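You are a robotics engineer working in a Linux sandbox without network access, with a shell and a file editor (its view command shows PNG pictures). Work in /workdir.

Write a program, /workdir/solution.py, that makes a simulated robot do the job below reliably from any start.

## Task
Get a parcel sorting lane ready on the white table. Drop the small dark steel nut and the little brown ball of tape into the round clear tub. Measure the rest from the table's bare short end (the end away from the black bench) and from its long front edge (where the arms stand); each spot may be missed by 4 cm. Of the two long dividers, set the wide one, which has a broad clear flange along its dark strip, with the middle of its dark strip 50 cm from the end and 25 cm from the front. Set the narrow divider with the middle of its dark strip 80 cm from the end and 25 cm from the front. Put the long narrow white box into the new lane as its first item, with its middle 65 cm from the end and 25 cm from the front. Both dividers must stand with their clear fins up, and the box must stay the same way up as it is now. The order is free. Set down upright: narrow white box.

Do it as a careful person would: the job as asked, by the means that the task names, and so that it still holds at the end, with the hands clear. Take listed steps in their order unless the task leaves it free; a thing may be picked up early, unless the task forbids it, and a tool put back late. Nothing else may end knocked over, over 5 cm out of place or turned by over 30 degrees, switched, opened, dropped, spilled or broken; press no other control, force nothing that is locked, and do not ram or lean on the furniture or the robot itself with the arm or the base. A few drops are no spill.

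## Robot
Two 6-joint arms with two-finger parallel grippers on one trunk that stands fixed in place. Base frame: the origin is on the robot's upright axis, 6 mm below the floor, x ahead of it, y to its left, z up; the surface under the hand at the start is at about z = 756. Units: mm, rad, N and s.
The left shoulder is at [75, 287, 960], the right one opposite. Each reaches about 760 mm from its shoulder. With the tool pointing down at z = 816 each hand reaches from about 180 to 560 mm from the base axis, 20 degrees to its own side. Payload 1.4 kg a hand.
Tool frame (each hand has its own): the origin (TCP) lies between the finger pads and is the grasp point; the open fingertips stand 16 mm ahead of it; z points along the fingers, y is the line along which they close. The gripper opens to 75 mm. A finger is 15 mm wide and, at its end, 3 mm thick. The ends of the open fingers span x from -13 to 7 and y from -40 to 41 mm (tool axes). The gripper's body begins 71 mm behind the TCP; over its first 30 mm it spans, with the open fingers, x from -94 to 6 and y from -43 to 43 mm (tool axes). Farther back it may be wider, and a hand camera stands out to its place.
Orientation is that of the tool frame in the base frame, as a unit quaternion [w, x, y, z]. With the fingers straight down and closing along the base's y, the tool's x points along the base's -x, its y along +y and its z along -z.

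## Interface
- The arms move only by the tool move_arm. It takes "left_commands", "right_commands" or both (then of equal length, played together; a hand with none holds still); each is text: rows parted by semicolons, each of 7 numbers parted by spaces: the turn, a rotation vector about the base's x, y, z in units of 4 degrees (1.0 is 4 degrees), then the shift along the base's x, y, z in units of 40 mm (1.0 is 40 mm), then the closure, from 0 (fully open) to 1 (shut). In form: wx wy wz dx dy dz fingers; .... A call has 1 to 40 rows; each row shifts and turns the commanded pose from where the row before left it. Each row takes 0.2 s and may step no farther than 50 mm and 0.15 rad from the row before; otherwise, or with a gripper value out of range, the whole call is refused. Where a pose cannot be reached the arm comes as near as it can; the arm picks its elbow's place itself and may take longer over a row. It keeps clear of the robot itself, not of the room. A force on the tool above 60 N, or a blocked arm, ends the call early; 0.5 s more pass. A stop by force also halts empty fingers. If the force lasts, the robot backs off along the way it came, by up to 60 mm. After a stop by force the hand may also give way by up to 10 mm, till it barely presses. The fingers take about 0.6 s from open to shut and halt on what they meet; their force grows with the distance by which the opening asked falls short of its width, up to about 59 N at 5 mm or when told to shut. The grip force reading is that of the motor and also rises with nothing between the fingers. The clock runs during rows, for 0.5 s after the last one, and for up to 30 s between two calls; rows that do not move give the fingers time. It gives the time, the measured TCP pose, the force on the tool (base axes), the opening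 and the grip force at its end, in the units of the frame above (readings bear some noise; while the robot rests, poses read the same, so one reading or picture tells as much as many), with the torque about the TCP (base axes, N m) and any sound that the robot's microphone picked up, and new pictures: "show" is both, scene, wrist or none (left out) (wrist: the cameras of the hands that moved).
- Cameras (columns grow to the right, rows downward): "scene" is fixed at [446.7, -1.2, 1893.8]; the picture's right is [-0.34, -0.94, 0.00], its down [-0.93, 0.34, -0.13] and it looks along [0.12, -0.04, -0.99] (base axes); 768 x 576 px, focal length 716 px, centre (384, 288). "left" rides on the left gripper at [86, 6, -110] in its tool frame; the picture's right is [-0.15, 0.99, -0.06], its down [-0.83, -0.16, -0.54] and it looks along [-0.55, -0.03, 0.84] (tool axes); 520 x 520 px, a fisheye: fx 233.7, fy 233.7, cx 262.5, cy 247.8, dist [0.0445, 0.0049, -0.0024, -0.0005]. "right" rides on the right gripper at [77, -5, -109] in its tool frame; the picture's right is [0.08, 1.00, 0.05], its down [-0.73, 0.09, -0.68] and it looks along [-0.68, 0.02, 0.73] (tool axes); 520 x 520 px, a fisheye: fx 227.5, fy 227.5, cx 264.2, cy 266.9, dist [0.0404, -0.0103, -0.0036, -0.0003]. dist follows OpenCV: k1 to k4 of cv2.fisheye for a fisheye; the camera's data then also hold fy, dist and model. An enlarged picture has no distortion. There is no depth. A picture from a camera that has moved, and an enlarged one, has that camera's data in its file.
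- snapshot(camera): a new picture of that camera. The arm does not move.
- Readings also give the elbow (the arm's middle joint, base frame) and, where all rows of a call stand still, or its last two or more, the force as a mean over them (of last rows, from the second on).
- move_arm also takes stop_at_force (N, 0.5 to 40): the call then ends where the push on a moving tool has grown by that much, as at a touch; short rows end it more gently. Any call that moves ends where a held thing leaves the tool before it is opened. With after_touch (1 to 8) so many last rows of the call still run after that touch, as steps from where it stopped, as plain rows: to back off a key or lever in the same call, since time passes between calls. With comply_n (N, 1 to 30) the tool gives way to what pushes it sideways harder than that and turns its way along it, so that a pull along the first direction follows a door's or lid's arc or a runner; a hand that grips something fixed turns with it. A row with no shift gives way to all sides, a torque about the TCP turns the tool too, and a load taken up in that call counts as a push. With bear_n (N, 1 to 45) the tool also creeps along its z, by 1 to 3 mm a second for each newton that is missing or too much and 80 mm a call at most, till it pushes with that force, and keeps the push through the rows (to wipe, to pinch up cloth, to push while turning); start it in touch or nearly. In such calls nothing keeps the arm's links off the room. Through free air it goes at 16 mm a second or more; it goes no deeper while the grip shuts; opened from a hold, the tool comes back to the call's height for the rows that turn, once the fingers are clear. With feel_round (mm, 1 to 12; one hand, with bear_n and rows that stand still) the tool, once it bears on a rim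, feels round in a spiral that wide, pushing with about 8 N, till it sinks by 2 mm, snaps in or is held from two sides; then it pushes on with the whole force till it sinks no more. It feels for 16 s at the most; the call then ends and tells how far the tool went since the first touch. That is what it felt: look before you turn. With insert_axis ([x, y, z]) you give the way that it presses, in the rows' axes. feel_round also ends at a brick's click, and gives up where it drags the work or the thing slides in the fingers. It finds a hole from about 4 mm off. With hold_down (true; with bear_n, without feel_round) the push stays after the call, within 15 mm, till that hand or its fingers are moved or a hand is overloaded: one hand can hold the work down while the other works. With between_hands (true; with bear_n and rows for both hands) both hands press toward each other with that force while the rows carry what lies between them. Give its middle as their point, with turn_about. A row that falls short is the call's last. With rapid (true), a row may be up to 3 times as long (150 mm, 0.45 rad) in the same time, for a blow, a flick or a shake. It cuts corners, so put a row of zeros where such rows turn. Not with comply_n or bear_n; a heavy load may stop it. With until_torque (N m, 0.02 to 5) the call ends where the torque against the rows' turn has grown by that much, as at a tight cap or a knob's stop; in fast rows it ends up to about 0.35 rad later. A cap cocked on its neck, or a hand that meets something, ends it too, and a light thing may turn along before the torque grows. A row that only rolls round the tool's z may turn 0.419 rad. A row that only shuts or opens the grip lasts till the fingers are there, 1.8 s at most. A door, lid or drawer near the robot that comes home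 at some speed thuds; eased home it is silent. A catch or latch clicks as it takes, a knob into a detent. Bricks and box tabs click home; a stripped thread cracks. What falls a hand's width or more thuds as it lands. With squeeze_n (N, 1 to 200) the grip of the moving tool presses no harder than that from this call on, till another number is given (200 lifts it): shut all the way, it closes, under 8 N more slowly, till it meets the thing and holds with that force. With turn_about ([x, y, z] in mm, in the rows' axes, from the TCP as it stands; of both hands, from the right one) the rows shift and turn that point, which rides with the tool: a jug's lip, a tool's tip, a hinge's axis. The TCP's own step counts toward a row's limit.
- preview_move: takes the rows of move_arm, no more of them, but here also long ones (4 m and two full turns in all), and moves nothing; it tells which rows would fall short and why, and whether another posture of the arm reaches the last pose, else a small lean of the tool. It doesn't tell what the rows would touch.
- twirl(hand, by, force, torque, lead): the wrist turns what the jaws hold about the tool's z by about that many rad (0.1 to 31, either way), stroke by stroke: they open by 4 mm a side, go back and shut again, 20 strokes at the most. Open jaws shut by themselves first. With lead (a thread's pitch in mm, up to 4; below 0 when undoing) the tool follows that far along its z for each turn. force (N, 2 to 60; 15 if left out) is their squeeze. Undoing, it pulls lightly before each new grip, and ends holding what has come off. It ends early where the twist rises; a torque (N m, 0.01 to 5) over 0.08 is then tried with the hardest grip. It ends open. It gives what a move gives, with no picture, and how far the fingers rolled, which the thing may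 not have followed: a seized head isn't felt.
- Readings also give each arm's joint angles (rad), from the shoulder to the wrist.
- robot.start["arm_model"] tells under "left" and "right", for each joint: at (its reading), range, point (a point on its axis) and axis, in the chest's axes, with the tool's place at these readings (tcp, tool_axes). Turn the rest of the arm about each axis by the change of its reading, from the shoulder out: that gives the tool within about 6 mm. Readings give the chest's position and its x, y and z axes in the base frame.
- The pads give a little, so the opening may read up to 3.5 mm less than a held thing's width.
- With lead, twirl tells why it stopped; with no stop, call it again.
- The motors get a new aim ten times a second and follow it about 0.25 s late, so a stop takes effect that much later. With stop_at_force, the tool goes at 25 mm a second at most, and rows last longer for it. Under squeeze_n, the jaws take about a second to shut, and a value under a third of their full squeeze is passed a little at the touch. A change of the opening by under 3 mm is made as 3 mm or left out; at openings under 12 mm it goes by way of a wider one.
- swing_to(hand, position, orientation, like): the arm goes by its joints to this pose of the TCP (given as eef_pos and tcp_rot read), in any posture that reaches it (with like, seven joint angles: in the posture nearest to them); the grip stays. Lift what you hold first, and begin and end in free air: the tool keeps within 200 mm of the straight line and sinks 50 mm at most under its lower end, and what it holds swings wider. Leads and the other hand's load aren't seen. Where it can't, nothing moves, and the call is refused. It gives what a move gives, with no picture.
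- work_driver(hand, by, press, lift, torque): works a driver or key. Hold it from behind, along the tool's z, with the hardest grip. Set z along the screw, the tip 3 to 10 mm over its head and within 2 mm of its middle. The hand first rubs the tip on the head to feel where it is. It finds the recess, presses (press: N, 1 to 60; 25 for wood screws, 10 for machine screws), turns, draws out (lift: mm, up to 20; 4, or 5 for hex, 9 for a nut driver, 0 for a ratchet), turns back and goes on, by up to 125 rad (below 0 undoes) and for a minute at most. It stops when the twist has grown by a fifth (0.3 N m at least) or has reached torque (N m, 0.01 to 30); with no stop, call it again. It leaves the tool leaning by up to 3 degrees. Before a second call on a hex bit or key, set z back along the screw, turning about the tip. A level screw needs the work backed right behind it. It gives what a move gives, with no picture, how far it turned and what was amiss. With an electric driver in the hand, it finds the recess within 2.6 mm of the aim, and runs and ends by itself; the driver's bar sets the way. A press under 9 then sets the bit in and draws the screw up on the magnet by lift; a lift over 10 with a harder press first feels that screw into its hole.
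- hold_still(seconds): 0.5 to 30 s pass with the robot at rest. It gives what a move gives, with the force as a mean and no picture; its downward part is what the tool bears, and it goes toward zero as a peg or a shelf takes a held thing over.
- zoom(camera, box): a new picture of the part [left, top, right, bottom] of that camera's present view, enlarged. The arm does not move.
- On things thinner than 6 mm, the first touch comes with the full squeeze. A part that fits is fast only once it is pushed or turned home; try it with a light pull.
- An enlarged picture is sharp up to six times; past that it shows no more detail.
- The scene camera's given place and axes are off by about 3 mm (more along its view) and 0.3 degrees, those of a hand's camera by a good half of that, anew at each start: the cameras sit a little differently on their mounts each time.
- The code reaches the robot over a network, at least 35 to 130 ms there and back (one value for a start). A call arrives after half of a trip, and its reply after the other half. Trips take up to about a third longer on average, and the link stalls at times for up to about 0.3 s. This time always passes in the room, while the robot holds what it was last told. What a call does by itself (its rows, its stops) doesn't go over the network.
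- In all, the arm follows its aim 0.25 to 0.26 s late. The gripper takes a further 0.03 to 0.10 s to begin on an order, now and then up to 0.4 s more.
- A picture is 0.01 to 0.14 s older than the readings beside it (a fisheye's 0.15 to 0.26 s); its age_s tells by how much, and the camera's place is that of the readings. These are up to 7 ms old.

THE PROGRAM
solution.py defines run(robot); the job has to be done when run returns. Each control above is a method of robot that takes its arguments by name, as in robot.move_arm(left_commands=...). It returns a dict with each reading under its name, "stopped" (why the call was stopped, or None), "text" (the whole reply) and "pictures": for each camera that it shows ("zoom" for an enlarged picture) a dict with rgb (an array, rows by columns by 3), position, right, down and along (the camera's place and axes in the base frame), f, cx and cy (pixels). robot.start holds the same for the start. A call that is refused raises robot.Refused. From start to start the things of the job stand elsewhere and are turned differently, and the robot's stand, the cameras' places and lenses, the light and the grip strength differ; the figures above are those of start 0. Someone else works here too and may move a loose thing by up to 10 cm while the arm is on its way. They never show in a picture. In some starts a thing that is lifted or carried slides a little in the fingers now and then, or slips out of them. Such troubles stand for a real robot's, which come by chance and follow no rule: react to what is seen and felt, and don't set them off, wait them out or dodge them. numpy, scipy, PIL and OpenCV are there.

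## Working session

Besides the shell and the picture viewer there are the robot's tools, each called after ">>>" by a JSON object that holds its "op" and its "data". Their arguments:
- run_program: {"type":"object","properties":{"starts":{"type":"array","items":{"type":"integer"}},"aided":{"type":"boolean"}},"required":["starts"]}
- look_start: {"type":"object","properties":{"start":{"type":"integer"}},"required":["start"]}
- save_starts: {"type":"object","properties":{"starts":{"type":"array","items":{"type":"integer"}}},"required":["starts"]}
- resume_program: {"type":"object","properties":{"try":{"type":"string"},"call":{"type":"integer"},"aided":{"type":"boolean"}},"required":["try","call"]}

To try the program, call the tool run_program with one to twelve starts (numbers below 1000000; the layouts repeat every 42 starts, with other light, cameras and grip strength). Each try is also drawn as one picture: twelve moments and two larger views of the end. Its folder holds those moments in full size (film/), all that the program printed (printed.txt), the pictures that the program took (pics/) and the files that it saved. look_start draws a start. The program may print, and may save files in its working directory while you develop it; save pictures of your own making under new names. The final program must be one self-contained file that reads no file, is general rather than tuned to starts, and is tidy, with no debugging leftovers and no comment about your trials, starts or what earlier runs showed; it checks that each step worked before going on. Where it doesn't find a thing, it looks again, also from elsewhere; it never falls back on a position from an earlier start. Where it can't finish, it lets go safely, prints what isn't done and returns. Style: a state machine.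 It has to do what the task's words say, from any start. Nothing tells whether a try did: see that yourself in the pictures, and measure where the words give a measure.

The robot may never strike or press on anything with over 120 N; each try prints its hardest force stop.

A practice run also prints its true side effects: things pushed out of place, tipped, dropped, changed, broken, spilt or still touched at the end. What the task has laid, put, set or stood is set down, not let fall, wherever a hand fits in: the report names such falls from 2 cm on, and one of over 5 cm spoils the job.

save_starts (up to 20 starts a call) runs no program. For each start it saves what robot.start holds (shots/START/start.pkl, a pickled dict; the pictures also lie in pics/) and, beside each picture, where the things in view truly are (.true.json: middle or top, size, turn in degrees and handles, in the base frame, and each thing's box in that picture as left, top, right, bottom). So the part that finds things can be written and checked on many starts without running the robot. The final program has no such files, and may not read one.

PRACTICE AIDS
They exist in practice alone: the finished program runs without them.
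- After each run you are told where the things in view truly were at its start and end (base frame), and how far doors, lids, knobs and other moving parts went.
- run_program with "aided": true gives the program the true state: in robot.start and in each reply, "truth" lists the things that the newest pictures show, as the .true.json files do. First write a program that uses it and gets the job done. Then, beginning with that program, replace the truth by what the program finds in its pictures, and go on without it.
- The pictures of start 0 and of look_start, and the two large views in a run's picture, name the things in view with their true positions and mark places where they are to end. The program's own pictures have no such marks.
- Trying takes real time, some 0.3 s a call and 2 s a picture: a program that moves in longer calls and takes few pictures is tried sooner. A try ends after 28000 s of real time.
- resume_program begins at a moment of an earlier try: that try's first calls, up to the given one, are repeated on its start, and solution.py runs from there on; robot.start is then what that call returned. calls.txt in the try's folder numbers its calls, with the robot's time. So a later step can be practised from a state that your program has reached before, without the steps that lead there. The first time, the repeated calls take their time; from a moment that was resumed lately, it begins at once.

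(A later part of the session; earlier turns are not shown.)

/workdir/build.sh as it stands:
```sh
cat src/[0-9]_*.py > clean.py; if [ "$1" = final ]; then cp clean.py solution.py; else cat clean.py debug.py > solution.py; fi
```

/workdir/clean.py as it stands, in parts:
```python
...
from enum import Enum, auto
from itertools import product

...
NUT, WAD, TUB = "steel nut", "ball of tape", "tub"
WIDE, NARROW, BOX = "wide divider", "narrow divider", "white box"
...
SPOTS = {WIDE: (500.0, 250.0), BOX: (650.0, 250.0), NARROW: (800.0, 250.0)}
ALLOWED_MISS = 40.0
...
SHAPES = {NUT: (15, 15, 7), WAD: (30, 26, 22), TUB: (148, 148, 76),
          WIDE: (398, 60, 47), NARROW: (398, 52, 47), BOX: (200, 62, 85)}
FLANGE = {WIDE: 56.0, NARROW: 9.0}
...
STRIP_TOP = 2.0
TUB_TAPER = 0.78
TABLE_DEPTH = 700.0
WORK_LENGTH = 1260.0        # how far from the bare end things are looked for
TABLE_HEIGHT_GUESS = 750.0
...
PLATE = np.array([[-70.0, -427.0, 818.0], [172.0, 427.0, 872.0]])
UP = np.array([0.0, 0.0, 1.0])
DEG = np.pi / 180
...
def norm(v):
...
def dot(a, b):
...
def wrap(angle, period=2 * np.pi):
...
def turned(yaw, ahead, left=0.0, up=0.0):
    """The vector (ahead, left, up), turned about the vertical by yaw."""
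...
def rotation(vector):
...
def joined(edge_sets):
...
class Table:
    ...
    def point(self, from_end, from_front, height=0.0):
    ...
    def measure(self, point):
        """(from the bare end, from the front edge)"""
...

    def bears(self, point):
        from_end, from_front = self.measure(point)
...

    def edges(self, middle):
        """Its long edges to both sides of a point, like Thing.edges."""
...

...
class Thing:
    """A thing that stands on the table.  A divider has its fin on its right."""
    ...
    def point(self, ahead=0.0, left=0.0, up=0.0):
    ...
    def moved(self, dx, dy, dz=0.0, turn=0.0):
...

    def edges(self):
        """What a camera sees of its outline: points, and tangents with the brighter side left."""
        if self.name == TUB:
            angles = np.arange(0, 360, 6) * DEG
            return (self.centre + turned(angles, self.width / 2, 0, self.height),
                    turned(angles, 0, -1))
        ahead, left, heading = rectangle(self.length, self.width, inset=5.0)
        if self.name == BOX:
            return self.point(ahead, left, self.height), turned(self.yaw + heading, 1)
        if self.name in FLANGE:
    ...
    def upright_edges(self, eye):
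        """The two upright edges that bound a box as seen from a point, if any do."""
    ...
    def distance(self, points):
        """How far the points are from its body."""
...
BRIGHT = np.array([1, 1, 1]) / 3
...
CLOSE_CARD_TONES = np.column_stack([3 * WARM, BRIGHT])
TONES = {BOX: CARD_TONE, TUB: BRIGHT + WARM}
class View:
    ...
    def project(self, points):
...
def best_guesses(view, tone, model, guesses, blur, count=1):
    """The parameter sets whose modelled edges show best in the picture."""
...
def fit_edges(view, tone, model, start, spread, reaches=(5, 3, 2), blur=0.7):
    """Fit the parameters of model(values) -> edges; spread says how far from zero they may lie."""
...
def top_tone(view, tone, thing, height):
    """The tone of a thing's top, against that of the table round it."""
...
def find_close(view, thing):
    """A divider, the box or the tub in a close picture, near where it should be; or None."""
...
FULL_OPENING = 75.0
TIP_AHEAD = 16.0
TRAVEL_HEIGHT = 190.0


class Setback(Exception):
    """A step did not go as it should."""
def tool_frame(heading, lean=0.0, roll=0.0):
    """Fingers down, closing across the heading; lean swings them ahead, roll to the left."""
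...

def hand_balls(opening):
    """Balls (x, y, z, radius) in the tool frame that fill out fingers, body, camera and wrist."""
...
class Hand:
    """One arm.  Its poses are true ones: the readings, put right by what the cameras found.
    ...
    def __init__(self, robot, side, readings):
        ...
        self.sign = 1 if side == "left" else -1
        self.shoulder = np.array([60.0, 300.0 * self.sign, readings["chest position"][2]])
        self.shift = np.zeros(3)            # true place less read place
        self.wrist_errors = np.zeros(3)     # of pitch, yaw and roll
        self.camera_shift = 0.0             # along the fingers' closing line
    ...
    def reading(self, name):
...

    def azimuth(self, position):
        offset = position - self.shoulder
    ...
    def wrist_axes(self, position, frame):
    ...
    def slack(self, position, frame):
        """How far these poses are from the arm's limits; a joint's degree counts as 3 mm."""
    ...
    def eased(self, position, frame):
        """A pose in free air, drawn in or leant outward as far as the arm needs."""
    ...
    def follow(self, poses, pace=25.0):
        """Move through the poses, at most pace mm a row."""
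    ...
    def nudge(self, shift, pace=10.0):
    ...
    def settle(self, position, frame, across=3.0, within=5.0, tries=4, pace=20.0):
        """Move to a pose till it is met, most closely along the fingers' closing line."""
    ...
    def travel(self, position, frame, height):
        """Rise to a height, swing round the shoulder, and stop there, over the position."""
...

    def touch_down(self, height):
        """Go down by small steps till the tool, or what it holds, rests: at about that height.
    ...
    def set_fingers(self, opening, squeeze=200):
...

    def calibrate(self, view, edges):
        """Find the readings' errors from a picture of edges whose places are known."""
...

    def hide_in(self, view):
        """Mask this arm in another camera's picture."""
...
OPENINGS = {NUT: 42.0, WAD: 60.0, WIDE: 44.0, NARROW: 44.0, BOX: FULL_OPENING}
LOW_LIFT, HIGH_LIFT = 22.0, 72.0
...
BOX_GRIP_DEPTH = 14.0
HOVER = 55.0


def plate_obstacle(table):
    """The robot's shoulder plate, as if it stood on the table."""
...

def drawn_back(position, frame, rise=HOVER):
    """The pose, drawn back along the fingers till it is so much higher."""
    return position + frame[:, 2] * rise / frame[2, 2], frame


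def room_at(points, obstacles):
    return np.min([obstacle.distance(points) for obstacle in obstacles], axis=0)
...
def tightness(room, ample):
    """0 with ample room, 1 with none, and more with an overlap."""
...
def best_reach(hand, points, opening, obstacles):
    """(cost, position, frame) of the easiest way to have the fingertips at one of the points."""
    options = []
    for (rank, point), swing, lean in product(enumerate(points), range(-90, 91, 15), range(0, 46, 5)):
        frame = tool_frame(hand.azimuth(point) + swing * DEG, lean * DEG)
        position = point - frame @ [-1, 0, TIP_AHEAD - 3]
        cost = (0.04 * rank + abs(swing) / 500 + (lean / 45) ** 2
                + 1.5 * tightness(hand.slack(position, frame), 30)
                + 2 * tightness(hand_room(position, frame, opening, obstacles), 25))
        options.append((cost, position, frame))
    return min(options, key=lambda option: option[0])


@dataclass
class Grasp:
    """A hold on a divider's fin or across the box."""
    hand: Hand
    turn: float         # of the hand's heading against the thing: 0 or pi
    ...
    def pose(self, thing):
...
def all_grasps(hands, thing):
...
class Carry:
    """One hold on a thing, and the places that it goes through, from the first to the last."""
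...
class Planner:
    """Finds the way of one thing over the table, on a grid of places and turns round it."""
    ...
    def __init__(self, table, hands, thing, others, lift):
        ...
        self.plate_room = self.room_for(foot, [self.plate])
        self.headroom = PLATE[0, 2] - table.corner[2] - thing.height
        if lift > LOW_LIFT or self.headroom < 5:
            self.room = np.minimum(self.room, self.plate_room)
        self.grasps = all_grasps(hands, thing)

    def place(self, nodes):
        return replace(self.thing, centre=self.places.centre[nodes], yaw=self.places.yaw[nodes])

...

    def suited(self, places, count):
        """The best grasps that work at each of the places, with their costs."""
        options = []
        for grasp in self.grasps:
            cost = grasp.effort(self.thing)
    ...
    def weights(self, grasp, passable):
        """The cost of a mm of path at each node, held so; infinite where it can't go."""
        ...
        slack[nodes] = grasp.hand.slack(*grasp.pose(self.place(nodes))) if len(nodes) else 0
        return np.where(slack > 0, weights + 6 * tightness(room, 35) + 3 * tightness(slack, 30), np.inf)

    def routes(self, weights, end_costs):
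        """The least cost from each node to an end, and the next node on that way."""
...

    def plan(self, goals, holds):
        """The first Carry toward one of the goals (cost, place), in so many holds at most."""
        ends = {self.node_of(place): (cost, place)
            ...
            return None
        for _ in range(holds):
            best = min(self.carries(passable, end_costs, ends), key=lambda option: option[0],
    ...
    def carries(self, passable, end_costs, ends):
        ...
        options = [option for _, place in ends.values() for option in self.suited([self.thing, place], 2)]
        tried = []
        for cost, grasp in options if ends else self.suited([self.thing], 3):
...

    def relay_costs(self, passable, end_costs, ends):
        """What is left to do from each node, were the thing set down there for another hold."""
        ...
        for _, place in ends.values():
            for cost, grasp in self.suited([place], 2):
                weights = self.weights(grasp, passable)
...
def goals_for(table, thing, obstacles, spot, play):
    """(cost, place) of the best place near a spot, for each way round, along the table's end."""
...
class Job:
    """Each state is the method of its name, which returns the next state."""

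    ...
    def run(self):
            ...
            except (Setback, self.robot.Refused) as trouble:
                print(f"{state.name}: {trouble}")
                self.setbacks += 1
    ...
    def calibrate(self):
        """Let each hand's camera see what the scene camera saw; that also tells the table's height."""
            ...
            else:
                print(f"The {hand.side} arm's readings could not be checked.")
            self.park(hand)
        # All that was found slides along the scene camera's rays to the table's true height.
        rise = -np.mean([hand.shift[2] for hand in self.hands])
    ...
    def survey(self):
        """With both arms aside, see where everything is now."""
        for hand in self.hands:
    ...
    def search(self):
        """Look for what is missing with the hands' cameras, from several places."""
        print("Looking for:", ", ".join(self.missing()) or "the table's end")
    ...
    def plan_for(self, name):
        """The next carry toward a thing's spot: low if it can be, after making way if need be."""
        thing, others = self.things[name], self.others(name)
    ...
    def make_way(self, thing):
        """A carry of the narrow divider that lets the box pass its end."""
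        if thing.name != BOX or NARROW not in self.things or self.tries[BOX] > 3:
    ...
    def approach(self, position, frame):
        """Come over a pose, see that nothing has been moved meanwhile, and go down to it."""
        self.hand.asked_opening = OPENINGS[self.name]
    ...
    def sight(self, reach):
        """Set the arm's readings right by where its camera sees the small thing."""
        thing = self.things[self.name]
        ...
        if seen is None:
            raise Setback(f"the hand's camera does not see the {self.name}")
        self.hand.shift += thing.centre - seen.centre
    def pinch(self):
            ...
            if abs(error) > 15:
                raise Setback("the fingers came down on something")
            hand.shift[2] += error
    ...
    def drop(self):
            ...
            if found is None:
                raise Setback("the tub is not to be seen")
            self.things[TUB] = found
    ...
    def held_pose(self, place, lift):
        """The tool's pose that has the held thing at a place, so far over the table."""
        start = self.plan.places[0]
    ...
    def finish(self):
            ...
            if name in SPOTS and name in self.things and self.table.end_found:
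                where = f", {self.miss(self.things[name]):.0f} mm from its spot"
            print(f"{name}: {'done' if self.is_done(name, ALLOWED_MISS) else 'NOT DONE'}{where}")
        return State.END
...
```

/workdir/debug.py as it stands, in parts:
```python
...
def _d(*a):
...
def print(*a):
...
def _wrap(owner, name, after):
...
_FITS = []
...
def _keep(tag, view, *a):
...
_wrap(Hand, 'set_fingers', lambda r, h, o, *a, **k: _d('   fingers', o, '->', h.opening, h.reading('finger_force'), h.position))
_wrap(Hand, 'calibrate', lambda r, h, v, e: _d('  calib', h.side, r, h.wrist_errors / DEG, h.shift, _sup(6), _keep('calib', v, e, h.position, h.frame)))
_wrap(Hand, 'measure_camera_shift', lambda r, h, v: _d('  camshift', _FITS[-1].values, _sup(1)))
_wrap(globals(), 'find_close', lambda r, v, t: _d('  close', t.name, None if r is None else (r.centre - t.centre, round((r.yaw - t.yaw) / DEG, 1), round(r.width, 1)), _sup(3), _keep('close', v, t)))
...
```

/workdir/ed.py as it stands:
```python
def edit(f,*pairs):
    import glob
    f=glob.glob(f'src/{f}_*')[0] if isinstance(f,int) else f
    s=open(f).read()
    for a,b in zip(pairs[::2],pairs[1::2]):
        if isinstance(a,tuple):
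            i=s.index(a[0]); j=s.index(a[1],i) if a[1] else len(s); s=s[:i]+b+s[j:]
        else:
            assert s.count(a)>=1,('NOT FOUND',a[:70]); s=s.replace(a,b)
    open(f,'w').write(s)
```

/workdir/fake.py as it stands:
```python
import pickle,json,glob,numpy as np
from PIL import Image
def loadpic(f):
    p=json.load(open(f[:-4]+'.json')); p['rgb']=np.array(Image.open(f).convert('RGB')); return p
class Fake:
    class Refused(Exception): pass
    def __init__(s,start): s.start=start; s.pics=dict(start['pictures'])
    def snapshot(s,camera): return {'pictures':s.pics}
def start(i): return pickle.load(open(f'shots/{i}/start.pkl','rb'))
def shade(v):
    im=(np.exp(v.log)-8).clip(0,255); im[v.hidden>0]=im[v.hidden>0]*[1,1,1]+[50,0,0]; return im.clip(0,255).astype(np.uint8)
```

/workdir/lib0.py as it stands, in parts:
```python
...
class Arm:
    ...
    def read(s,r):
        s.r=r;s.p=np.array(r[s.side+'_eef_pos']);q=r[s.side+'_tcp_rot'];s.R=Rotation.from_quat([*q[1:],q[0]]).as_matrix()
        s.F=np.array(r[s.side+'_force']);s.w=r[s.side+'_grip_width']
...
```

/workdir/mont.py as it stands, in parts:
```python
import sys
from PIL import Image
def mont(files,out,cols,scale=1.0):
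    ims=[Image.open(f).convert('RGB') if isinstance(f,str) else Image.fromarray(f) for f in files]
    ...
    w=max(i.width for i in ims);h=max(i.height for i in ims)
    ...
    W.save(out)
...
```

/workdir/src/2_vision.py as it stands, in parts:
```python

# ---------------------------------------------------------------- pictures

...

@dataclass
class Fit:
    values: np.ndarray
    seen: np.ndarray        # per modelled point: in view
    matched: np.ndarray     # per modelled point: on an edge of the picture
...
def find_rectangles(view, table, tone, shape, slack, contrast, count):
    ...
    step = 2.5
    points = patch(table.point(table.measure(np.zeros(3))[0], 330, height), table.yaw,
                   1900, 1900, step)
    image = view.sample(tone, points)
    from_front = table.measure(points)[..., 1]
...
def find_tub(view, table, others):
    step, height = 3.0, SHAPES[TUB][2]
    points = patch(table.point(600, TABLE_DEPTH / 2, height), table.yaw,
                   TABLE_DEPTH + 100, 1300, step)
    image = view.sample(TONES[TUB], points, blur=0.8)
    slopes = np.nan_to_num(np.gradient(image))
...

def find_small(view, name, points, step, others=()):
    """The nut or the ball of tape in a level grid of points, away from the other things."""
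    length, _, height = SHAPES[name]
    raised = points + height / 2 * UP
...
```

View /workdir/view/a.png

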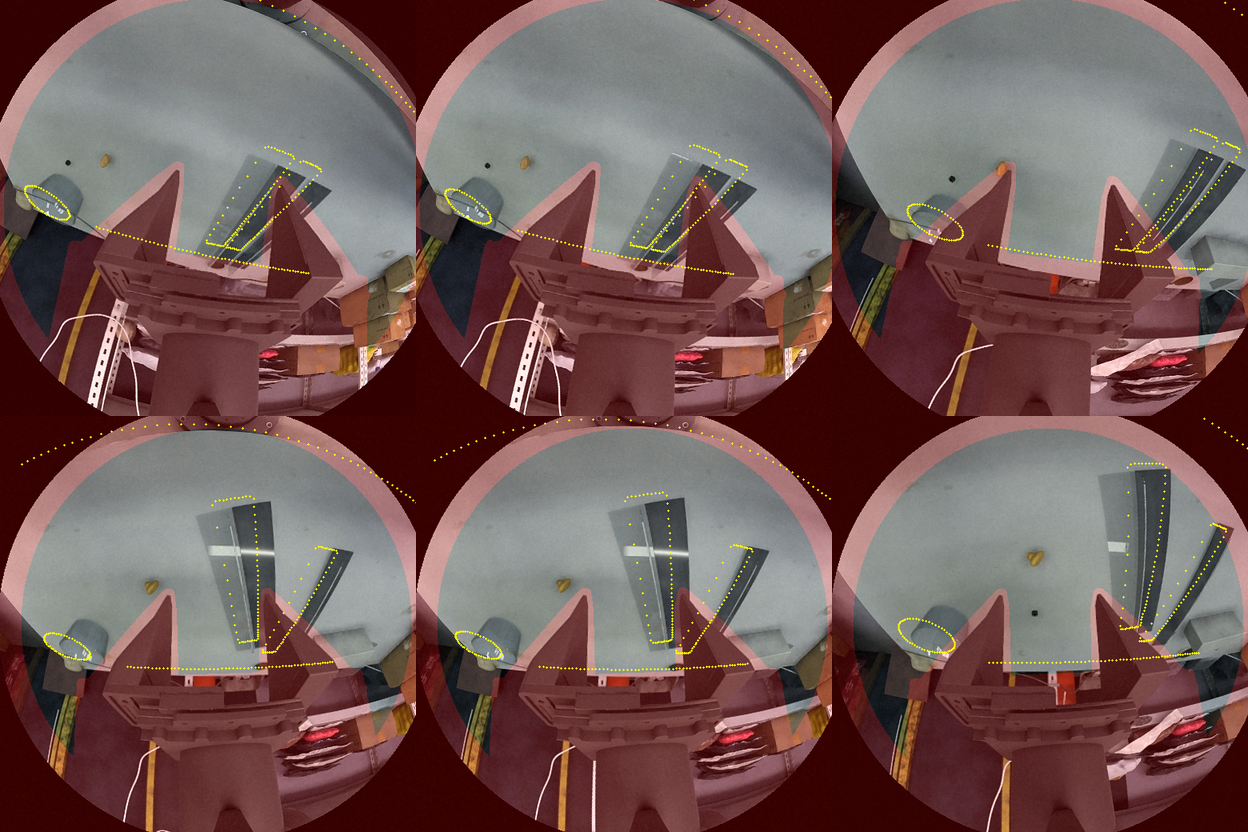

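```bash
cd /workdir && python - <<'E'
from ed import edit
edit(1,('    def upright_edges(self, eye):','    def footprint'),'''    def edges_from(self, eye):
        """Its edges as they show to a camera close by."""
        points, tangents = self.edges()
        if self.name == TUB:
            # Where the wall shows from outside, that side of the rim is the darker one.
            flare = (1 - TUB_TAPER) * self.width / 2 / self.height
            outward = np.cross(UP, tangents) - flare * UP
            return points, tangents * np.sign(dot(points - eye, outward))[:, None]
        if self.name != BOX:
            return points, tangents
        ahead, left, _ = (eye - self.centre) @ rotation(self.yaw * UP)
        heights = self.height - np.arange(6, 55, 8.0)
        edge_sets = [(points, tangents)]
        for end, side in product((1, -1), repeat=2):
            end_shows, side_shows = end * ahead > self.length / 2, side * left > self.width / 2
            if end_shows != side_shows:
                corner = self.point(end * self.length / 2, side * self.width / 2, heights)
                edge_sets.append((corner, 0 * corner + UP * end * side * (1 if end_shows else -1)))
        return joined(edge_sets)

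''')
edit(2,('def find_close',None),'''def find_close(view, thing):
    """A divider, the box or the tub in a close picture, near where it should be; or None."""
    tone = TONES.get(thing.name, BRIGHT)
    across, turns = range(-24, 25, 3), np.array([-3, 0, 3]) * DEG
    along, spread = [0], [1, 15, 3, 0.05, 0.1]
    if thing.name == BOX:
        thing = replace(thing, width=thing.width + 2)   # from afar, its rounded folds don't show
        tone, along, spread = CLOSE_CARD_TONES, range(-20, 21, 4), [10, 15, 5, 0.05, 1.5]
    elif thing.name == TUB:
        along = across = range(-32, 33, 4)
        turns, spread = [0], [15, 15, 5, 0.001, 1.5]
    points, tangents = thing.edges_from(view.origin)
    ahead, left, up = ((points - thing.centre) @ rotation(thing.yaw * UP)).T

    def shaped(x):
        return replace(thing.moved(*turned(thing.yaw, *x[:3]), x[3]), width=thing.width + x[4])

    def model(x):
        return shaped(x).point(ahead, left * (1 + x[4] / thing.width), up), tangents

    guesses = product(along, across, (-7, 0, 7), turns, [0])
    fit = max((fit_edges(view, tone, model, guess, spread, (7, 4, 3), blur=1.0)
               for guess in best_guesses(view, tone, model, guesses, 2.0, 5)),
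              key=lambda fit: fit.matched.sum())
    found = shaped(fit.values)
    too_pale = thing.name in FLANGE and top_tone(view, BRIGHT, found, STRIP_TOP) > -0.3
    return None if too_pale or fit.support < 0.5 or fit.matched.sum() < 14 else found
''')
edit(3,'''        position, axes = self.position, self.wrist_axes(self.position, self.frame)

        def model(x):
            turn = rotation(axes @ x[:3])
            return position + (edges[0] - position - x[3:]) @ turn, edges[1] @ turn
''','''        position, axes = self.position, self.wrist_axes(self.position, self.frame)
        _, apart = np.unique(view.project(edges[0]) // 10, axis=0, return_index=True)
        points, tangents = edges[0][apart], edges[1][apart]

        def model(x):
            turn = rotation(axes @ x[:3])
            return position + (points - position - x[3:]) @ turn, tangents @ turn
''','fit.support < 0.65 or fit.matched.sum() < 60','fit.support < 0.65 or fit.matched.sum() < 40')
E
sh build.sh; cat > t14.py <<'E'
from vw import *
import clean,os
F=[]; f0=clean.fit_edges
def fe(*a,**k): F.append(f0(*a,**k)); return F[-1]
clean.fit_edges=fe
for r in sys.argv[1:]:
    s=''
    for k,x in enumerate(views(r)):
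        if x[0]=='close' and x[2][0]['name']==TUB:
            _,v,a=load(r,k); F.clear(); o=find_close(v,a[0]); b=max(F,key=lambda f:f.matched.sum()); s+=f' {None if o is None else (o.centre-a[0].centre).round()} {b.support:.2f}'
        if x[0]=='calib' and r>'010':
            _,v,(e,p,fr)=load(r,k); side='left' if k==0 else 'right'
            R=e[0][-60:]; c=R.mean(0); w=2*norm(R[0]-c); tub=Thing(TUB,c-76*UP,0,w,w,76)
            e=joined([(e[0][:-60],e[1][:-60]),tub.edges_from(v.origin)])
            h=Hand(None,side,{'chest position':[0,0,960],side+'_eef_pos':p,side+'_tcp_rot':np.roll(Rotation.from_matrix(fr).as_quat(),1)})
            F.clear(); ok=h.calibrate(v,e); b=max(F,key=lambda f:f.matched.sum()); print(r,k,ok,h.wrist_errors/DEG,h.shift,b.matched.sum(),b.seen.sum())
    print(r,'TUB',s)
E
python t14.py 010_19 010_7 010_23 010_31 010_1 010_28 009_40 009_9 009_0
```

```text
010_19 0 True [ 1.8 -0.5 -1.6] [-4.8  6.8  2.1] 50 58
010_19 1 True [ 7.6  2.3 -0.5] [-2.7 -8.3  1.5] 41 62
010_19 2 True [ 6.6  1.1 -0.4] [ -2.7 -10.8  -3.5] 40 54
010_19 3 True [ 5.8  0.2 -0.5] [-4.6 -9.6 -4.2] 48 49
010_19 TUB  [3. 0. 8.] 0.63 None 0.15 None 0.21 None 0.28 None 0.20 None 0.22
010_7 0 True [-1.3 -2.3  0.6] [  1.4 -10.    9.7] 75 87
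010_7 1 True [3.8 2.  3.2] [ -1.5 -18.7   5.3] 47 64
010_7 2 True [3.2 0.7 3.6] [  1.1 -22.8  -2.2] 51 62
010_7 3 True [3.6 0.  2.9] [ -2.4 -14.5  -0.7] 68 70
010_7 TUB  [  1. -15.   8.] 0.85 [  3. -13.  16.] 0.80 [  8. -13.  14.] 0.67 [  4. -13.  16.] 0.85
010_23 0 True [-0.2 -1.3  2.3] [-0.6 -5.4  6.2] 83 96
010_23 1 True [3.7 2.1 0.6] [  5.8 -14.5   4. ] 98 109
010_23 TUB  [  8. -13.  -9.] 0.78 [ 13. -15.  -5.] 0.85
010_31 0 True [-5.6  0.3 -1. ] [  2.1 -17.8  15.6] 71 79
010_31 1 True [ 1.4  1.4 -2.2] [  4.3 -12.4   4. ] 69 75
010_31 TUB  [ 2. -3. -0.] 0.94 [ 8. -5.  2.] 0.94
010_1 0 True [-1.6  1.6 -1.4] [ 1.1 -1.9  2.3] 67 69
010_1 1 True [-6.3 -0.5  1. ] [3.  5.6 4. ] 59 62
010_1 TUB  [-5. 15. -6.] 0.90 [ 2.  5. -6.] 0.90
010_28 0 True [1.  1.9 2.6] [-3.   0.1  5.3] 54 64
010_28 1 True [1.1 1.5 0.3] [ 5.6 -4.2  1.8] 82 93
010_28 TUB  [ -3. -10.  -5.] 0.94 [-1. -9. -4.] 0.94
009_40 TUB  [16. -5.  4.] 0.92 [ 19. -14.  -0.] 0.86
009_9 TUB  [-3. -3.  5.] 0.67 [-4. -3.  5.] 0.72
009_0 TUB  [ 9. -8. -3.] 0.67 [12. -5. -1.] 0.75
```

```bash
cd /workdir && cat > t15.py <<'E'
from vw import *
ims=[]
for r,k,sols in [('010_7',0,[([-2.1,4.2,-1.3],[-1.4,12,-.3]),([-1.3,-2.3,.6],[1.4,-10,9.7])]),('010_19',0,[([1.1,-3.9,-1.1],[-5.2,-4.5,11.3]),([1.8,-.5,-1.6],[-4.8,6.8,2.1])])]:
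    _,v,(e,p,fr)=load(r,k); side='left'
    h=Hand(None,side,{'chest position':[0,0,960],side+'_eef_pos':p,side+'_tcp_rot':np.roll(Rotation.from_matrix(fr).as_quat(),1)})
    im=shade(v); im=(im*(135/np.percentile(im,70))).clip(0,255).astype(np.uint8); im=cv2.resize(im,None,fx=1.4,fy=1.4)
    for (w,s),c,piv in zip(sols,[(255,255,0),(0,255,0)],[p-sols[0][1],p]):
        turn=rotation(h.wrist_axes(p,fr)@np.array(w)*DEG); dots(im,v,piv+(e[0]-piv-s)@turn,c,1.4)
    ims.append(im[:520])
mont(ims,'view/a.png',2)
E
python t15.py
```

```text
(no output)
```

View /workdir/view/a.png

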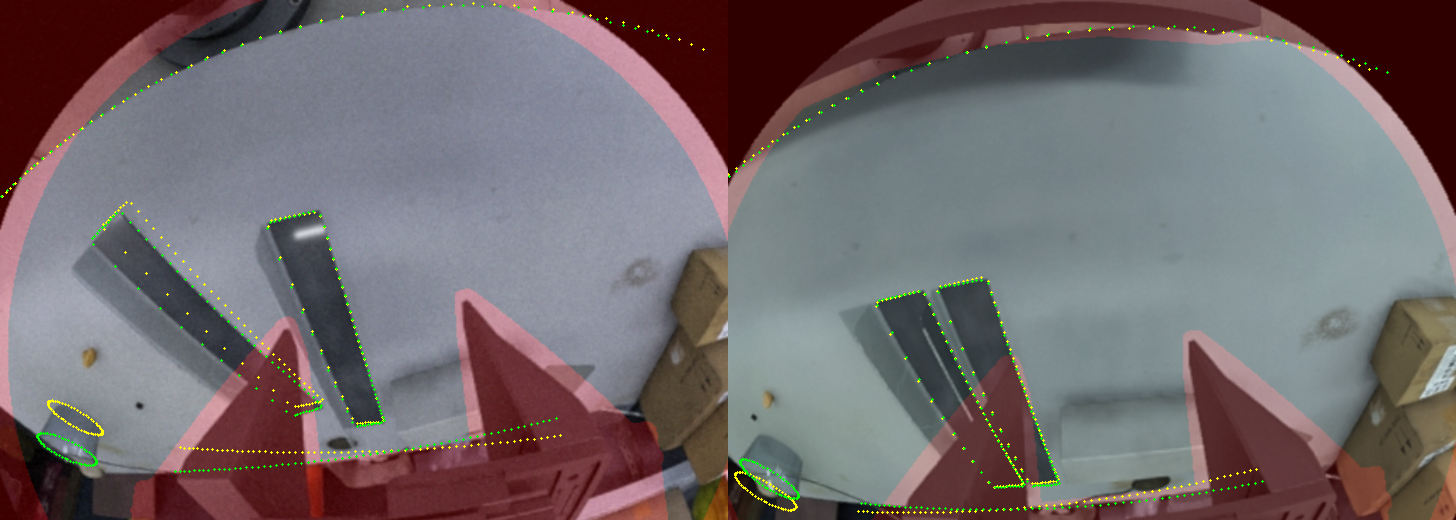

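```bash
cd /workdir && cp -r src src_010 && python - <<'E'
from ed import edit
edit(1,('    def edges(self, middle):','\n\n@dataclass\nclass Thing'),'''    def edges(self):
        """Its edges before the robot, like Thing.edges."""
        first = 0 if self.end_found else self.measure(np.zeros(3))[0] - WORK_LENGTH / 2
        along, inward = first + np.arange(10, WORK_LENGTH, 15.0), np.arange(10, 550, 15.0)
        sides = [(self.point(along, 0), turned(self.yaw, 0 * along, -1)),
                 (self.point(along, self.depth), turned(self.yaw, 0 * along, 1)),
                 (self.point(0, inward), turned(self.yaw, 1, 0 * inward))]
        return joined(sides if self.end_found else sides[:2])
''')
edit(3,
'''TRAVEL_HEIGHT = 190.0
''','''TRAVEL_HEIGHT = 190.0       # of the tool over the table
HOVER = 55.0                # of the tool over a grasp
''',
'''def hand_balls(opening):''','''def drawn_back(position, frame, rise=HOVER):
    """The pose, drawn back along the fingers till it is so much higher."""
    return position + frame[:, 2] * rise / frame[2, 2], frame


def hand_balls(opening):''',
'''        self.shift = np.zeros(3)            # true place less read place
''','''        self.usual_shift = np.zeros(3)      # true place less read place
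        self.shift = np.zeros(3)            # the same, where the hand works now
''',
'''    def touch_down(self, height):''','''    def reach_in(self, position, frame):
        """Go down along the fingers to a pose by short steps, unless they meet something."""
        unloaded = self.reading("force")[2]
        for _ in range(8):
            rise = self.position[2] - position[2] - 13
            self.follow([drawn_back(position, frame, rise if rise > 4 else 0)], 8)
            if self.reading("force")[2] > max(unloaded + 8, 7):
                break
            if self.position[2] < position[2] + 6:
                return
        raise Setback("the fingers came down on something")

    def touch_down(self, height):''',
('    def calibrate(self, view, edges):','    def hide_in'),'''    def reading_errors(self, view, edges):
        """The wrist's errors and the shift, from a picture of edges at known places; or None."""
        position, axes = self.position, self.wrist_axes(self.position, self.frame)
        _, apart = np.unique(view.project(edges[0]) // 10, axis=0, return_index=True)
        points, tangents = edges[0][apart], edges[1][apart]
        tone = BRIGHT - 0.5 * WARM

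        def model(x):
            turn = rotation(axes @ x[:3])
            return position + (points - position - x[3:]) @ turn, tangents @ turn

        def best_fit(guesses):
            return max((fit_edges(view, tone, model, guess, [0.1] * 3 + [6] * 3, (12, 7, 4, 2.5))
                        for guess in guesses), key=lambda fit: fit.matched.sum() * fit.support)

        turns = product(np.arange(-10, 11, 2) * DEG, repeat=3)
        fit = best_fit(best_guesses(view, tone, model, [(*turn, 0, 0, 0) for turn in turns], 3.0, 5))
        # A tilt about the table under the hand hardly shows, so try several.
        below = (points[:, 2].min() - position[2]) * UP
        tilts = np.array(list(product((-3, 0, 3), (-6, -3, 0, 3, 6), [0]))) * DEG
        fit = best_fit(fit.values + np.c_[tilts, np.cross(below, tilts @ axes.T)])
        return fit.values if fit.support > 0.65 and fit.matched.sum() >= 40 else None

''')
edit(4,'HOVER = 55.0\n','''FIRM_ROLL = 10 * DEG        # rolled farther, the fingers hold the box by its edges only
''',('def drawn_back','def room_at'),'',
'''        self.grasps = all_grasps(hands, thing)
''','''        self.grasps = all_grasps(hands, thing)
        self.firm_grasps = [grasp for grasp in self.grasps if abs(grasp.roll) < FIRM_ROLL]
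''',
'''    def suited(self, places, count):
        """The best grasps that work at each of the places, with their costs."""
        options = []
        for grasp in self.grasps:''','''    def suited(self, grasps, places, count):
        """The best of the grasps that work at each of the places, with their costs."""
        options = []
        for grasp in grasps:''',
'''        return np.where(slack > 0, weights + 6 * tightness(room, 35) + 3 * tightness(slack, 30), np.inf)
''','''        weights += 6 * tightness(room, 35) + 3 * tightness(slack, 30) + (grasp.roll / FIRM_ROLL) ** 2
        return np.where(slack > 0, weights, np.inf)
''',
'''    def plan(self, goals, holds):
        """The first Carry toward one of the goals (cost, place), in so many holds at most."""''',
'''    def plan(self, goals):
        """A Carry to one of the goals (cost, place), or to where a firm second hold can take over."""''',
('        for _ in range(holds):','        tried = []'),'''        options = (self.carries(self.firm_grasps, passable, end_costs, ends)
                   or self.carries(self.grasps, passable, self.relay_costs(passable, end_costs, ends))
                   or self.carries(self.grasps, passable, end_costs, ends))
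        return min(options, key=lambda option: option[0])[1] if options else None

    def carries(self, grasps, passable, end_costs, ends=None):
        """(cost, Carry) for the likeliest grasps that get the thing to an end in one hold."""
        if ends:
            likely = [option for _, place in ends.values()
                      for option in self.suited(grasps, [self.thing, place], 2)]
        else:
            likely = self.suited(grasps, [self.thing], 3)
''',
('        tried = []','    def relay_costs'),'''        options = []
        for grasp, cost in {grasp: cost for cost, grasp in likely}.items():
            totals, following = self.routes(self.weights(grasp, passable), end_costs)
            if totals[self.start] == np.inf:
                continue
            nodes = [self.start, self.start]
            while following[nodes[-1]] < len(totals):
                nodes.append(following[nodes[-1]])
            places = [self.place(node) for node in nodes]
            if ends:
                places[-1] = ends[nodes[-1]][1]
            options.append((cost + totals[self.start], Carry(grasp, places, self.lifts[nodes])))
        return options

''',
'self.suited([place], 2)','self.suited(self.firm_grasps, [place], 2)',
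'''@dataclass
class Grasp:''','''@dataclass(frozen=True)
class Grasp:''',
('        self.headroom = PLATE','        self.grasps = all'),'''        headroom = PLATE[0, 2] - table.corner[2] - thing.height
        if lift > LOW_LIFT or headroom < 5:
            self.room = np.minimum(self.room, self.plate_room)
            self.lifts = np.full(len(self.room), lift)
        else:   # it may duck under the plate
            self.lifts = np.minimum(lift, max(headroom - 10, 4) + self.plate_room.clip(0))
''')
E
cat > src/5_job.py <<'E'


# ---------------------------------------------------------------- the job

SQUEEZES = {NUT: 20, WAD: 10, WIDE: 200, NARROW: 200, BOX: 10}
HELD_WIDTHS = {NUT: (4, 20), WAD: (8, 44), WIDE: (1, 7), NARROW: (1, 7), BOX: (48, 74.3)}
PLAY = 22.0                 # how far off its spot a thing may be planned, to clear another
PARKING = [(875, 390), (875, 430), (830, 390), (800, 110)]  # for a divider that is in the way
MOST_TRIES = 10             # at one thing
MOST_SEARCHES = 3           # that find nothing
MOST_SETBACKS = 30


class State(Enum):
    LOCATE = auto()
    CALIBRATE = auto()
    SURVEY = auto()
    SEARCH = auto()
    CHOOSE = auto()
    PINCH = auto()
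    DROP = auto()
    GRASP = auto()
    CARRY = auto()
    SET_DOWN = auto()
    RECOVER = auto()
    FINISH = auto()
    END = auto()


class Job:
    """Each state is the method of its name, which returns the next state."""

    def __init__(self, robot):
        self.robot = robot
        readings = dict(robot.start)
        self.hands = [Hand(robot, side, readings) for side in ("left", "right")]
        self.table = Table(TABLE_HEIGHT_GUESS * UP, 0.0)
        self.things, self.planned_miss = {}, {}
        self.dropped, self.in_tub = set(), set()
        self.out_of_sight = set()           # what only a hand's camera has found
        self.tries = dict.fromkeys([NUT, WAD, WIDE, BOX, NARROW], 0)
        self.searches = self.setbacks = 0
        self.restart = State.LOCATE         # where to go on after a setback
        # The step under way: with what, which hand and plan, and the pose in which it took hold.
        self.name = self.hand = self.plan = self.hold = None

    def run(self):
        state = State.LOCATE
        while state is not State.END:
            try:
                state = getattr(self, state.name.lower())()
            except (Setback, self.robot.Refused) as trouble:
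                print(f"{state.name}: {trouble}")
                self.setbacks += 1
                state = State.RECOVER if self.setbacks < MOST_SETBACKS + 5 else State.FINISH

    # ---- looking

    @property
    def level(self):
        return self.table.corner[2]

    def others(self, name):
        return [thing for thing in self.things.values() if thing.name != name]

    def missing(self):
        names = [name for name in SHAPES if name not in self.things and name not in self.in_tub]
        return names if self.table.end_found else names + ["table's bare end"]

    def overview(self):
        """A picture by the scene camera, with the robot masked."""
        view = View(self.robot.snapshot(camera="scene")["pictures"]["scene"])
        view.hide(list(product(*PLATE.T)), 6)
        view.hide([[0, 0, 0], [0, 0, 1700]], 55)
        for hand in self.hands:
            hand.hide_in(view)
        return view

    def aloft(self, hand, azimuth, radius):
        return np.r_[hand.shoulder[:2], self.level] + turned(azimuth, radius, 0, TRAVEL_HEIGHT)

    def park(self, *hands):
        """Swing arms aside, out of each other's way and the scene camera's."""
        for hand in hands:
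            azimuth = hand.sign * (88 * DEG + max(hand.sign * self.table.yaw, 0))
            position = self.aloft(hand, azimuth, 235) + 20 * UP
            if norm(position - hand.position) > 40:
                hand.travel(position, tool_frame(azimuth), position[2])

    def look_down(self, hand, azimuth, radius):
        """A picture by a hand's camera from high over the table."""
        self.park(*(other for other in self.hands if other is not hand))
        position = self.aloft(hand, azimuth, radius)
        heading = azimuth + np.clip(self.table.yaw - azimuth, -0.5, 0.5)
        hand.travel(position, tool_frame(heading, 12 * DEG), position[2])
        view = hand.look()
        for y in np.arange(PLATE[0, 1], PLATE[1, 1], 61):
            view.hide(list(product(PLATE[:, 0], (y, y + 61), PLATE[:, 2])), 10)
        return view

    def views_from_elsewhere(self):
        for hand, swing in product(self.hands[::-1], (-35, 0, 35)):
            yield self.look_down(hand, self.table.yaw + swing * DEG, 420 - 70 * self.searches)

    def find_missing(self, view):
        if {WIDE, NARROW} & set(self.missing()):
            self.things.update((thing.name, thing) for thing in find_dividers(view, self.table))
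        dividers = [thing for thing in self.things.values() if thing.name in FLANGE]
        if dividers and not self.table.end_found:
            start = min(self.table.measure(divider.centre)[0] for divider in dividers) - 150
            self.table = find_bare_end(view, self.table, start) or self.table
        for name, finder in ((BOX, find_box), (TUB, find_tub)):
            if name in self.missing() and (thing := finder(view, self.table, self.others(name))):
                self.things[name] = thing
        tub = self.things.get(TUB)
        for name in (WAD, NUT):
            if name not in self.missing():
                continue
            thing = find_small(view, self.table, name, self.others(TUB))
            if tub and not thing and name in self.dropped:
                thing = find_spot(view, Thing(name, tub.centre, 0.0, *SHAPES[name]), tub.width / 2)
            if tub and thing and tub.distance(thing.centre) < 0:
                self.in_tub.add(name)
            elif thing:
                self.things[name] = thing

    def locate(self):
        """Find the table and what is on it."""
        self.table = find_long_edges(self.overview(), self.level) or self.table
        self.park(*self.hands)
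        for view in chain((self.overview() for _ in range(2)), self.views_from_elsewhere()):
            if table := find_long_edges(view, self.level):
                self.table, self.things = table, {}
                self.find_missing(view)
                return State.CALIBRATE
        print("The table is not to be seen.")
        return State.FINISH

    def calibrate(self):
        """Let each hand's camera see what the scene camera saw; that also gives the table's height."""
        landmarks = [thing for thing in self.things.values() if thing.name in (WIDE, NARROW, TUB)]
        middle = self.table.point(self.table.measure(np.zeros(3))[0], TABLE_DEPTH / 2)
        errors = []
        for hand in self.hands:
            found = []
            for inward, radius in ((35, 430), (20, 320), (0, 400), (50, 380), (-20, 400)):
                view = self.look_down(hand, self.table.yaw - hand.sign * inward * DEG, radius)
                edges = [self.table.edges()] + [thing.edges_from(view.origin) for thing in landmarks]
                if (values := hand.reading_errors(view, joined(edges))) is not None:
                    found.append(values)
                if len(found) == 3:
                    break
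            if not found:
                print(f"The {hand.side} arm's readings could not be checked.")
            errors.append(np.median(found or [np.zeros(6)], axis=0))
        # All that was found slides along the scene camera's rays to the table's true height.
        camera = np.array(self.robot.start["pictures"]["scene"]["position"])
        part = np.mean(errors, axis=0)[5] / (self.level - camera[2])
        self.table.corner += part * (camera - self.table.corner)
        for thing in self.things.values():
            thing.centre += part * (camera - thing.centre)
        for hand, values in zip(self.hands, errors):
            hand.wrist_errors, hand.usual_shift = values[:3], values[3:] + part * (camera - middle)
        self.restart = State.SURVEY
        return State.SURVEY

    def survey(self):
        """With both arms aside, see where everything is now."""
        for hand in self.hands:
            hand.shift = hand.usual_shift.copy()
        self.park(*self.hands)
        view = self.overview()
        self.things = {name: found for name, thing in self.things.items()
                       if (found := find_again(view, thing))}
        if TUB not in self.things:
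            self.in_tub.clear()
        self.find_missing(view)
        self.out_of_sight = set(self.missing())
        return State.SEARCH if self.missing() and self.searches < MOST_SEARCHES else State.CHOOSE

    def search(self):
        """Look for what is missing with the hands' cameras, from several places."""
        print("Looking for the", " and the ".join(self.missing()))
        for view in self.views_from_elsewhere():
            self.find_missing(view)
            if not self.missing():
                self.park(*self.hands)
                return State.CHOOSE
        self.searches += 1
        return State.SURVEY

    def expect_unmoved(self):
        if self.tries[self.name] > MOST_TRIES - 3:     # by now, go by the hand's camera alone
            return
        view = self.overview()
        for name in self.things.keys() - self.out_of_sight:
            found = find_again(view, self.things[name])
            if found is None or norm(found.centre - self.things[name].centre) > 12:
                raise Setback(f"the {name} is not where it was")

    # ---- deciding

    def miss(self, thing):
        return norm(self.table.measure(thing.centre) - SPOTS[thing.name])

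    def is_done(self, name, allowed=None):
        if name not in SPOTS:
            return name in self.in_tub
        if name not in self.things or not self.table.end_found:
            return False
        thing = self.things[name]
        allowed = allowed or max(ALLOWED_MISS / 2, self.planned_miss.get(name, 0) + 6)
        return self.miss(thing) < allowed and abs(wrap(thing.yaw - self.table.yaw, np.pi)) < 8 * DEG

    def choose(self):
        """Pick the first thing that is not done and can be worked on."""
        if self.setbacks >= MOST_SETBACKS:
            return State.FINISH
        for name, tries in self.tries.items():
            if self.is_done(name) or name not in self.things or tries >= MOST_TRIES:
                continue
            if name not in SPOTS and TUB in self.things:
                self.tries[name] += 1
                self.name = name
                self.hand = min(self.hands, key=lambda hand: self.pinch_pose(hand)[0]
                                + self.drop_pose(hand)[0])
                return State.PINCH
            if name in SPOTS and self.table.end_found and (plan := self.plan_for(name)):
                self.tries[name] += 1
                end = plan.places[-1]
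                self.name, self.hand, self.plan = end.name, plan.grasp.hand, plan
                self.planned_miss[end.name] = self.miss(end) if self.miss(end) < PLAY + 1 else 0
                return State.GRASP
        return State.FINISH

    def pinch_pose(self, hand):
        return best_reach(hand, [self.things[self.name].point(up=4)], OPENINGS[self.name],
                          self.others(self.name) + [plate_obstacle(self.table)])

    def drop_pose(self, hand):
        return best_reach(hand, self.things[TUB].point(up=np.arange(30, 100, 10.0)),
                          SHAPES[self.name][0] + 15,
                          self.others(self.name) + [plate_obstacle(self.table)])

    def route(self, thing, others, spot, lift, choosy=True):
        goals = goals_for(self.table, thing, others, spot, PLAY)
        if choosy:
            goals = [goal for goal in goals if goal[0] < min(cost for cost, _ in goals) + 700]
        return Planner(self.table, self.hands, thing, others, lift).plan(goals) if goals else None

    def plan_for(self, name):
        """The next carry toward a thing's spot: low if it can be, after making way if need be."""
        thing, others = self.things[name], self.others(name)
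        return (self.route(thing, others, SPOTS[name], LOW_LIFT) or self.make_way(thing)
                or self.route(thing, others, SPOTS[name], HIGH_LIFT)
                or self.route(thing, others, SPOTS[name], LOW_LIFT, choosy=False))

    def make_way(self, thing):
        """A carry of the narrow divider that lets the box pass its end."""
        if thing.name != BOX or NARROW not in self.things or self.tries[BOX] > MOST_TRIES / 2:
            return None
        rest = [other for other in self.others(BOX) if other.name != NARROW]
        for spot in PARKING:
            plan = self.route(self.things[NARROW], self.others(NARROW), spot, LOW_LIFT)
            if plan and self.route(thing, rest + plan.places[-1:], SPOTS[BOX], LOW_LIFT):
                return plan
        return None

    # ---- taking hold and letting go

    def approach(self, position, frame):
        """Come over a pose, see that nothing has been moved meanwhile, and go down to it."""
        print(f"Taking the {self.name} with the {self.hand.side} hand.")
        self.hand.asked_opening = OPENINGS[self.name]
        self.hand.travel(position, frame, self.level + TRAVEL_HEIGHT)
        self.expect_unmoved()
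        self.hand.settle(position, frame, tries=2)

    def take_hold(self):
        hand = self.hand
        hand.set_fingers(0, SQUEEZES[self.name])
        for _ in range(2):
            if hand.opening > HELD_WIDTHS[self.name][1]:    # the fingertips may drag
                hand.nudge(3 * UP)
                hand.set_fingers(0, SQUEEZES[self.name])
        self.expect_held()
        self.hold = hand.position, hand.frame

    def is_held(self):
        least, most = HELD_WIDTHS[self.name]
        return least < self.hand.opening < most

    def expect_held(self):
        if not self.is_held():
            raise Setback(f"the fingers, {self.hand.opening} mm apart, do not hold the {self.name}")

    def let_go(self):
        hand = self.hand
        hand.set_fingers(OPENINGS[self.name], SQUEEZES[self.name])
        self.hold = None
        start = hand.position, hand.frame
        for rise in (HOVER / 2, HOVER + 15):
            hand.follow([drawn_back(*start, rise)], 12)

    # ---- the nut and the ball of tape

    def sight(self, reach):
        """Set the arm's readings right by where its camera sees the small thing."""
        thing = self.things[self.name]
        seen = find_spot(self.hand.look(), thing, reach)
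        if seen is None:
            del self.things[self.name]
            raise Setback(f"the hand's camera does not see the {self.name}")
        self.hand.shift += thing.centre - seen.centre

    def pinch(self):
        """Set the open fingertips on the table to both sides of the thing, and shut them."""
        hand = self.hand
        _, position, frame = self.pinch_pose(hand)
        self.approach(*drawn_back(position, frame))
        self.sight(35)
        for _ in range(3):
            hand.settle(position + 30 * UP, frame, tries=3)
            hand.follow([(position + 8 * UP, frame)], 10)
            hand.follow([(position, frame)], 5)
            hand.touch_down(position[2])
            error = self.level - hand.lowest_tip()
            if abs(error) > 18:
                raise Setback("the fingers came down on something")
            hand.shift[2] += error
            self.sight(20)
            if norm((hand.position - position)[:2] @ frame[:2, :2] / [4, 8]) < 1:
                break
        self.take_hold()
        del self.things[self.name]
        hand.follow([drawn_back(*self.hold)], 15)
        return State.DROP

    def come_over_tub(self):
        """Bring the hand over the tub, set right by its own camera if that finds the rim."""
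        hand = self.hand
        for looks_left in (2, 1, 0):
            tub = self.things[TUB]
            hand.travel(*self.drop_pose(hand)[1:], self.level + tub.height + 65)
            self.expect_held()
            if seen := find_close(hand.look(), tub):
                hand.shift[:2] += (tub.centre - seen.centre)[:2]
                return
            if looks_left:
                self.park(hand)
                self.things[TUB] = find_tub(self.overview(), self.table, self.others(TUB)) or tub
                if self.things[TUB] is tub:
                    raise Setback("the tub is not to be seen")
                if norm(self.things[TUB].centre - tub.centre) > 12:
                    self.in_tub.clear()

    def drop(self):
        hand = self.hand
        hand.shift[:2] = hand.usual_shift[:2]
        self.come_over_tub()
        _, position, frame = self.drop_pose(hand)
        above = hand.eased(np.r_[position[:2], self.level + SHAPES[TUB][2] + 45], frame)
        hand.follow([above], 15)
        hand.settle(position, frame, across=6, within=8, tries=2, pace=12)
        self.dropped.add(self.name)
        self.expect_held()
        hand.set_fingers(hand.opening + 16)
        self.hold = None
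        hand.follow([above], 15)
        return State.SURVEY

    # ---- the dividers and the box

    def line_up(self, thing):
        """Bring the open fingers right over their place; the thing as the hand's camera sees it."""
        hand = self.hand
        across = np.clip((FULL_OPENING - thing.width) / 2 - 5, 1, 2.5) if thing.name == BOX else 2.5
        for look in range(4):
            seen = find_close(hand.look(), thing)
            if seen is None:
                raise Setback(f"the hand's camera does not see the {thing.name}")
            error = thing.centre - seen.centre
            thing = replace(thing, yaw=seen.yaw)
            if thing.name == BOX:
                thing.height, error[2] = thing.height - error[2], 0
            hand.shift += error
            position, frame = drawn_back(*self.plan.grasp.pose(thing), 42)
            if look and abs((position - hand.position) @ frame[:, 1]) < across + 1.5:
                break
            hand.settle(position, frame, across, within=7, tries=5, pace=12)
        return thing

    def grasp(self):
        hand, thing = self.hand, self.things[self.name]
        self.approach(*drawn_back(*self.plan.grasp.pose(thing)))
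        thing = self.line_up(thing)
        position, frame = self.plan.grasp.pose(thing)
        hand.reach_in(position, frame)
        hand.settle(position, frame, across=2, within=5, tries=2, pace=8)
        self.expect_unmoved()
        self.take_hold()
        self.plan.places[0] = thing
        return State.CARRY

    def held_pose(self, place, lift):
        """The tool's pose that has the held thing at a place, so far over the table."""
        start, (position, frame) = self.plan.places[0], self.hold
        turn = rotation((place.yaw - start.yaw) * UP)
        return place.centre + turn @ (position - start.centre) + lift * UP, turn @ frame

    def carry(self):
        hand, places, lifts = self.hand, self.plan.places, self.plan.lifts
        poses = [self.held_pose(place, lift) for place, lift in zip(places, lifts)]
        if hand.slack(*poses[0]) < 12:
            poses[0] = drawn_back(*self.hold, lifts[0])
        hand.settle(*poses[0], across=5, within=7, pace=10)
        for first in range(2, len(poses), 5):
            self.expect_held()
            self.things[self.name] = places[first]
            hand.follow(poses[first:first + 5], 24)
        self.things[self.name] = places[-1]
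        hand.settle(*poses[-1], tries=3, pace=10)
        self.expect_held()
        return State.SET_DOWN

    def set_down(self):
        position, frame = self.held_pose(self.plan.places[-1], 0)
        self.hand.follow([(position - 4 * UP, frame)], 6)
        self.hand.touch_down(position[2])
        self.let_go()
        return State.SURVEY

    # ---- when something has gone wrong, and at the end

    def recover(self):
        """Set down what is still held, free the fingers, and look at everything again."""
        hand, hold, self.hold = self.hand, self.hold, None
        if hold:
            hand.set_fingers(0, SQUEEZES[self.name])
        if hold and self.is_held():
            if self.name not in SPOTS:      # back to where it lay
                hand.travel(*hold, self.level + TRAVEL_HEIGHT)
                hand.settle(*drawn_back(*hold, 20), tries=2)
            hand.touch_down(hold[0][2])
        if hand and hand.position[2] < self.level + TRAVEL_HEIGHT - 40:
            self.let_go()
        return self.restart

    def finish(self):
        for name in self.tries:
            report = "done" if self.is_done(name, ALLOWED_MISS) else "NOT DONE"
            if name in self.missing():
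                report += ", not found"
            elif name in SPOTS and self.table.end_found:
                report += f", {self.miss(self.things[name]):.0f} mm from its spot"
            print(f"{name}: {report}")
        return State.END


def run(robot):
    Job(robot).run()
E
python - <<'E'
from ed import edit
edit(1,'from itertools import product','from itertools import chain, product')
edit(2,('def find_small','    length, _, height = SHAPES[name]'),'''def find_small(view, table, name, others):
    """The nut or the ball of tape, anywhere on the table but at the other things; or None."""
    step = 1.5
    points = patch(table.middle(), table.yaw, TABLE_DEPTH - 80, WORK_LENGTH, step)
''',
'''    points = patch(table.point(600, TABLE_DEPTH / 2, height), table.yaw,
                   TABLE_DEPTH + 100, 1300, step)
''','''    points = patch(table.middle(height), table.yaw, TABLE_DEPTH + 100, WORK_LENGTH + 100, step)
''',
'''    points = patch(table.point(table.measure(np.zeros(3))[0], 330, height), table.yaw,
                   1900, 1900, step)
''','''    points = patch(table.middle(height), table.yaw, 1900, 1900, step)
''')
edit(1,'''    def bears(self, point):''','''    def middle(self, height=0.0):
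        """Of the part that is worked on."""
        from_end = WORK_LENGTH / 2 if self.end_found else self.measure(np.zeros(3))[0]
        return self.point(from_end, 300, height)

    def bears(self, point):''',
'''        first = 0 if self.end_found else self.measure(np.zeros(3))[0] - WORK_LENGTH / 2
''','''        first = self.measure(self.middle())[0] - WORK_LENGTH / 2
''')
edit(5,'''        middle = self.table.point(self.table.measure(np.zeros(3))[0], TABLE_DEPTH / 2)
''','',
'''            hand.wrist_errors, hand.usual_shift = values[:3], values[3:] + part * (camera - middle)
''','''            hand.wrist_errors = values[:3]
            hand.usual_shift = values[3:] + part * (camera - self.table.middle())
''')
edit(3,'''    def azimuth(self, position):''','''    def lowest_tip(self):
        """The height of the fingertips' lowest corner."""
        corners = list(product((-7, 7), (-self.opening / 2, self.opening / 2), [TIP_AHEAD]))
        return self.position[2] + (corners @ self.frame[2]).min()

    def azimuth(self, position):''')
edit('debug.py',("_wrap(Hand, 'calibrate'","_wrap(Hand, 'measure_camera"),
"""_wrap(Hand, 'reading_errors', lambda r, h, v, e: _d('  calib', h.side, None if r is None else r / ([DEG] * 3 + [1] * 3), max((int(f.matched.sum()), int(f.seen.sum())) for f in _FITS[-15:]), _keep('calib', v, e, h.position, h.frame, h.side)))
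""")
E
sh build.sh; python -c "import solution"
```

```text
(no output)
```

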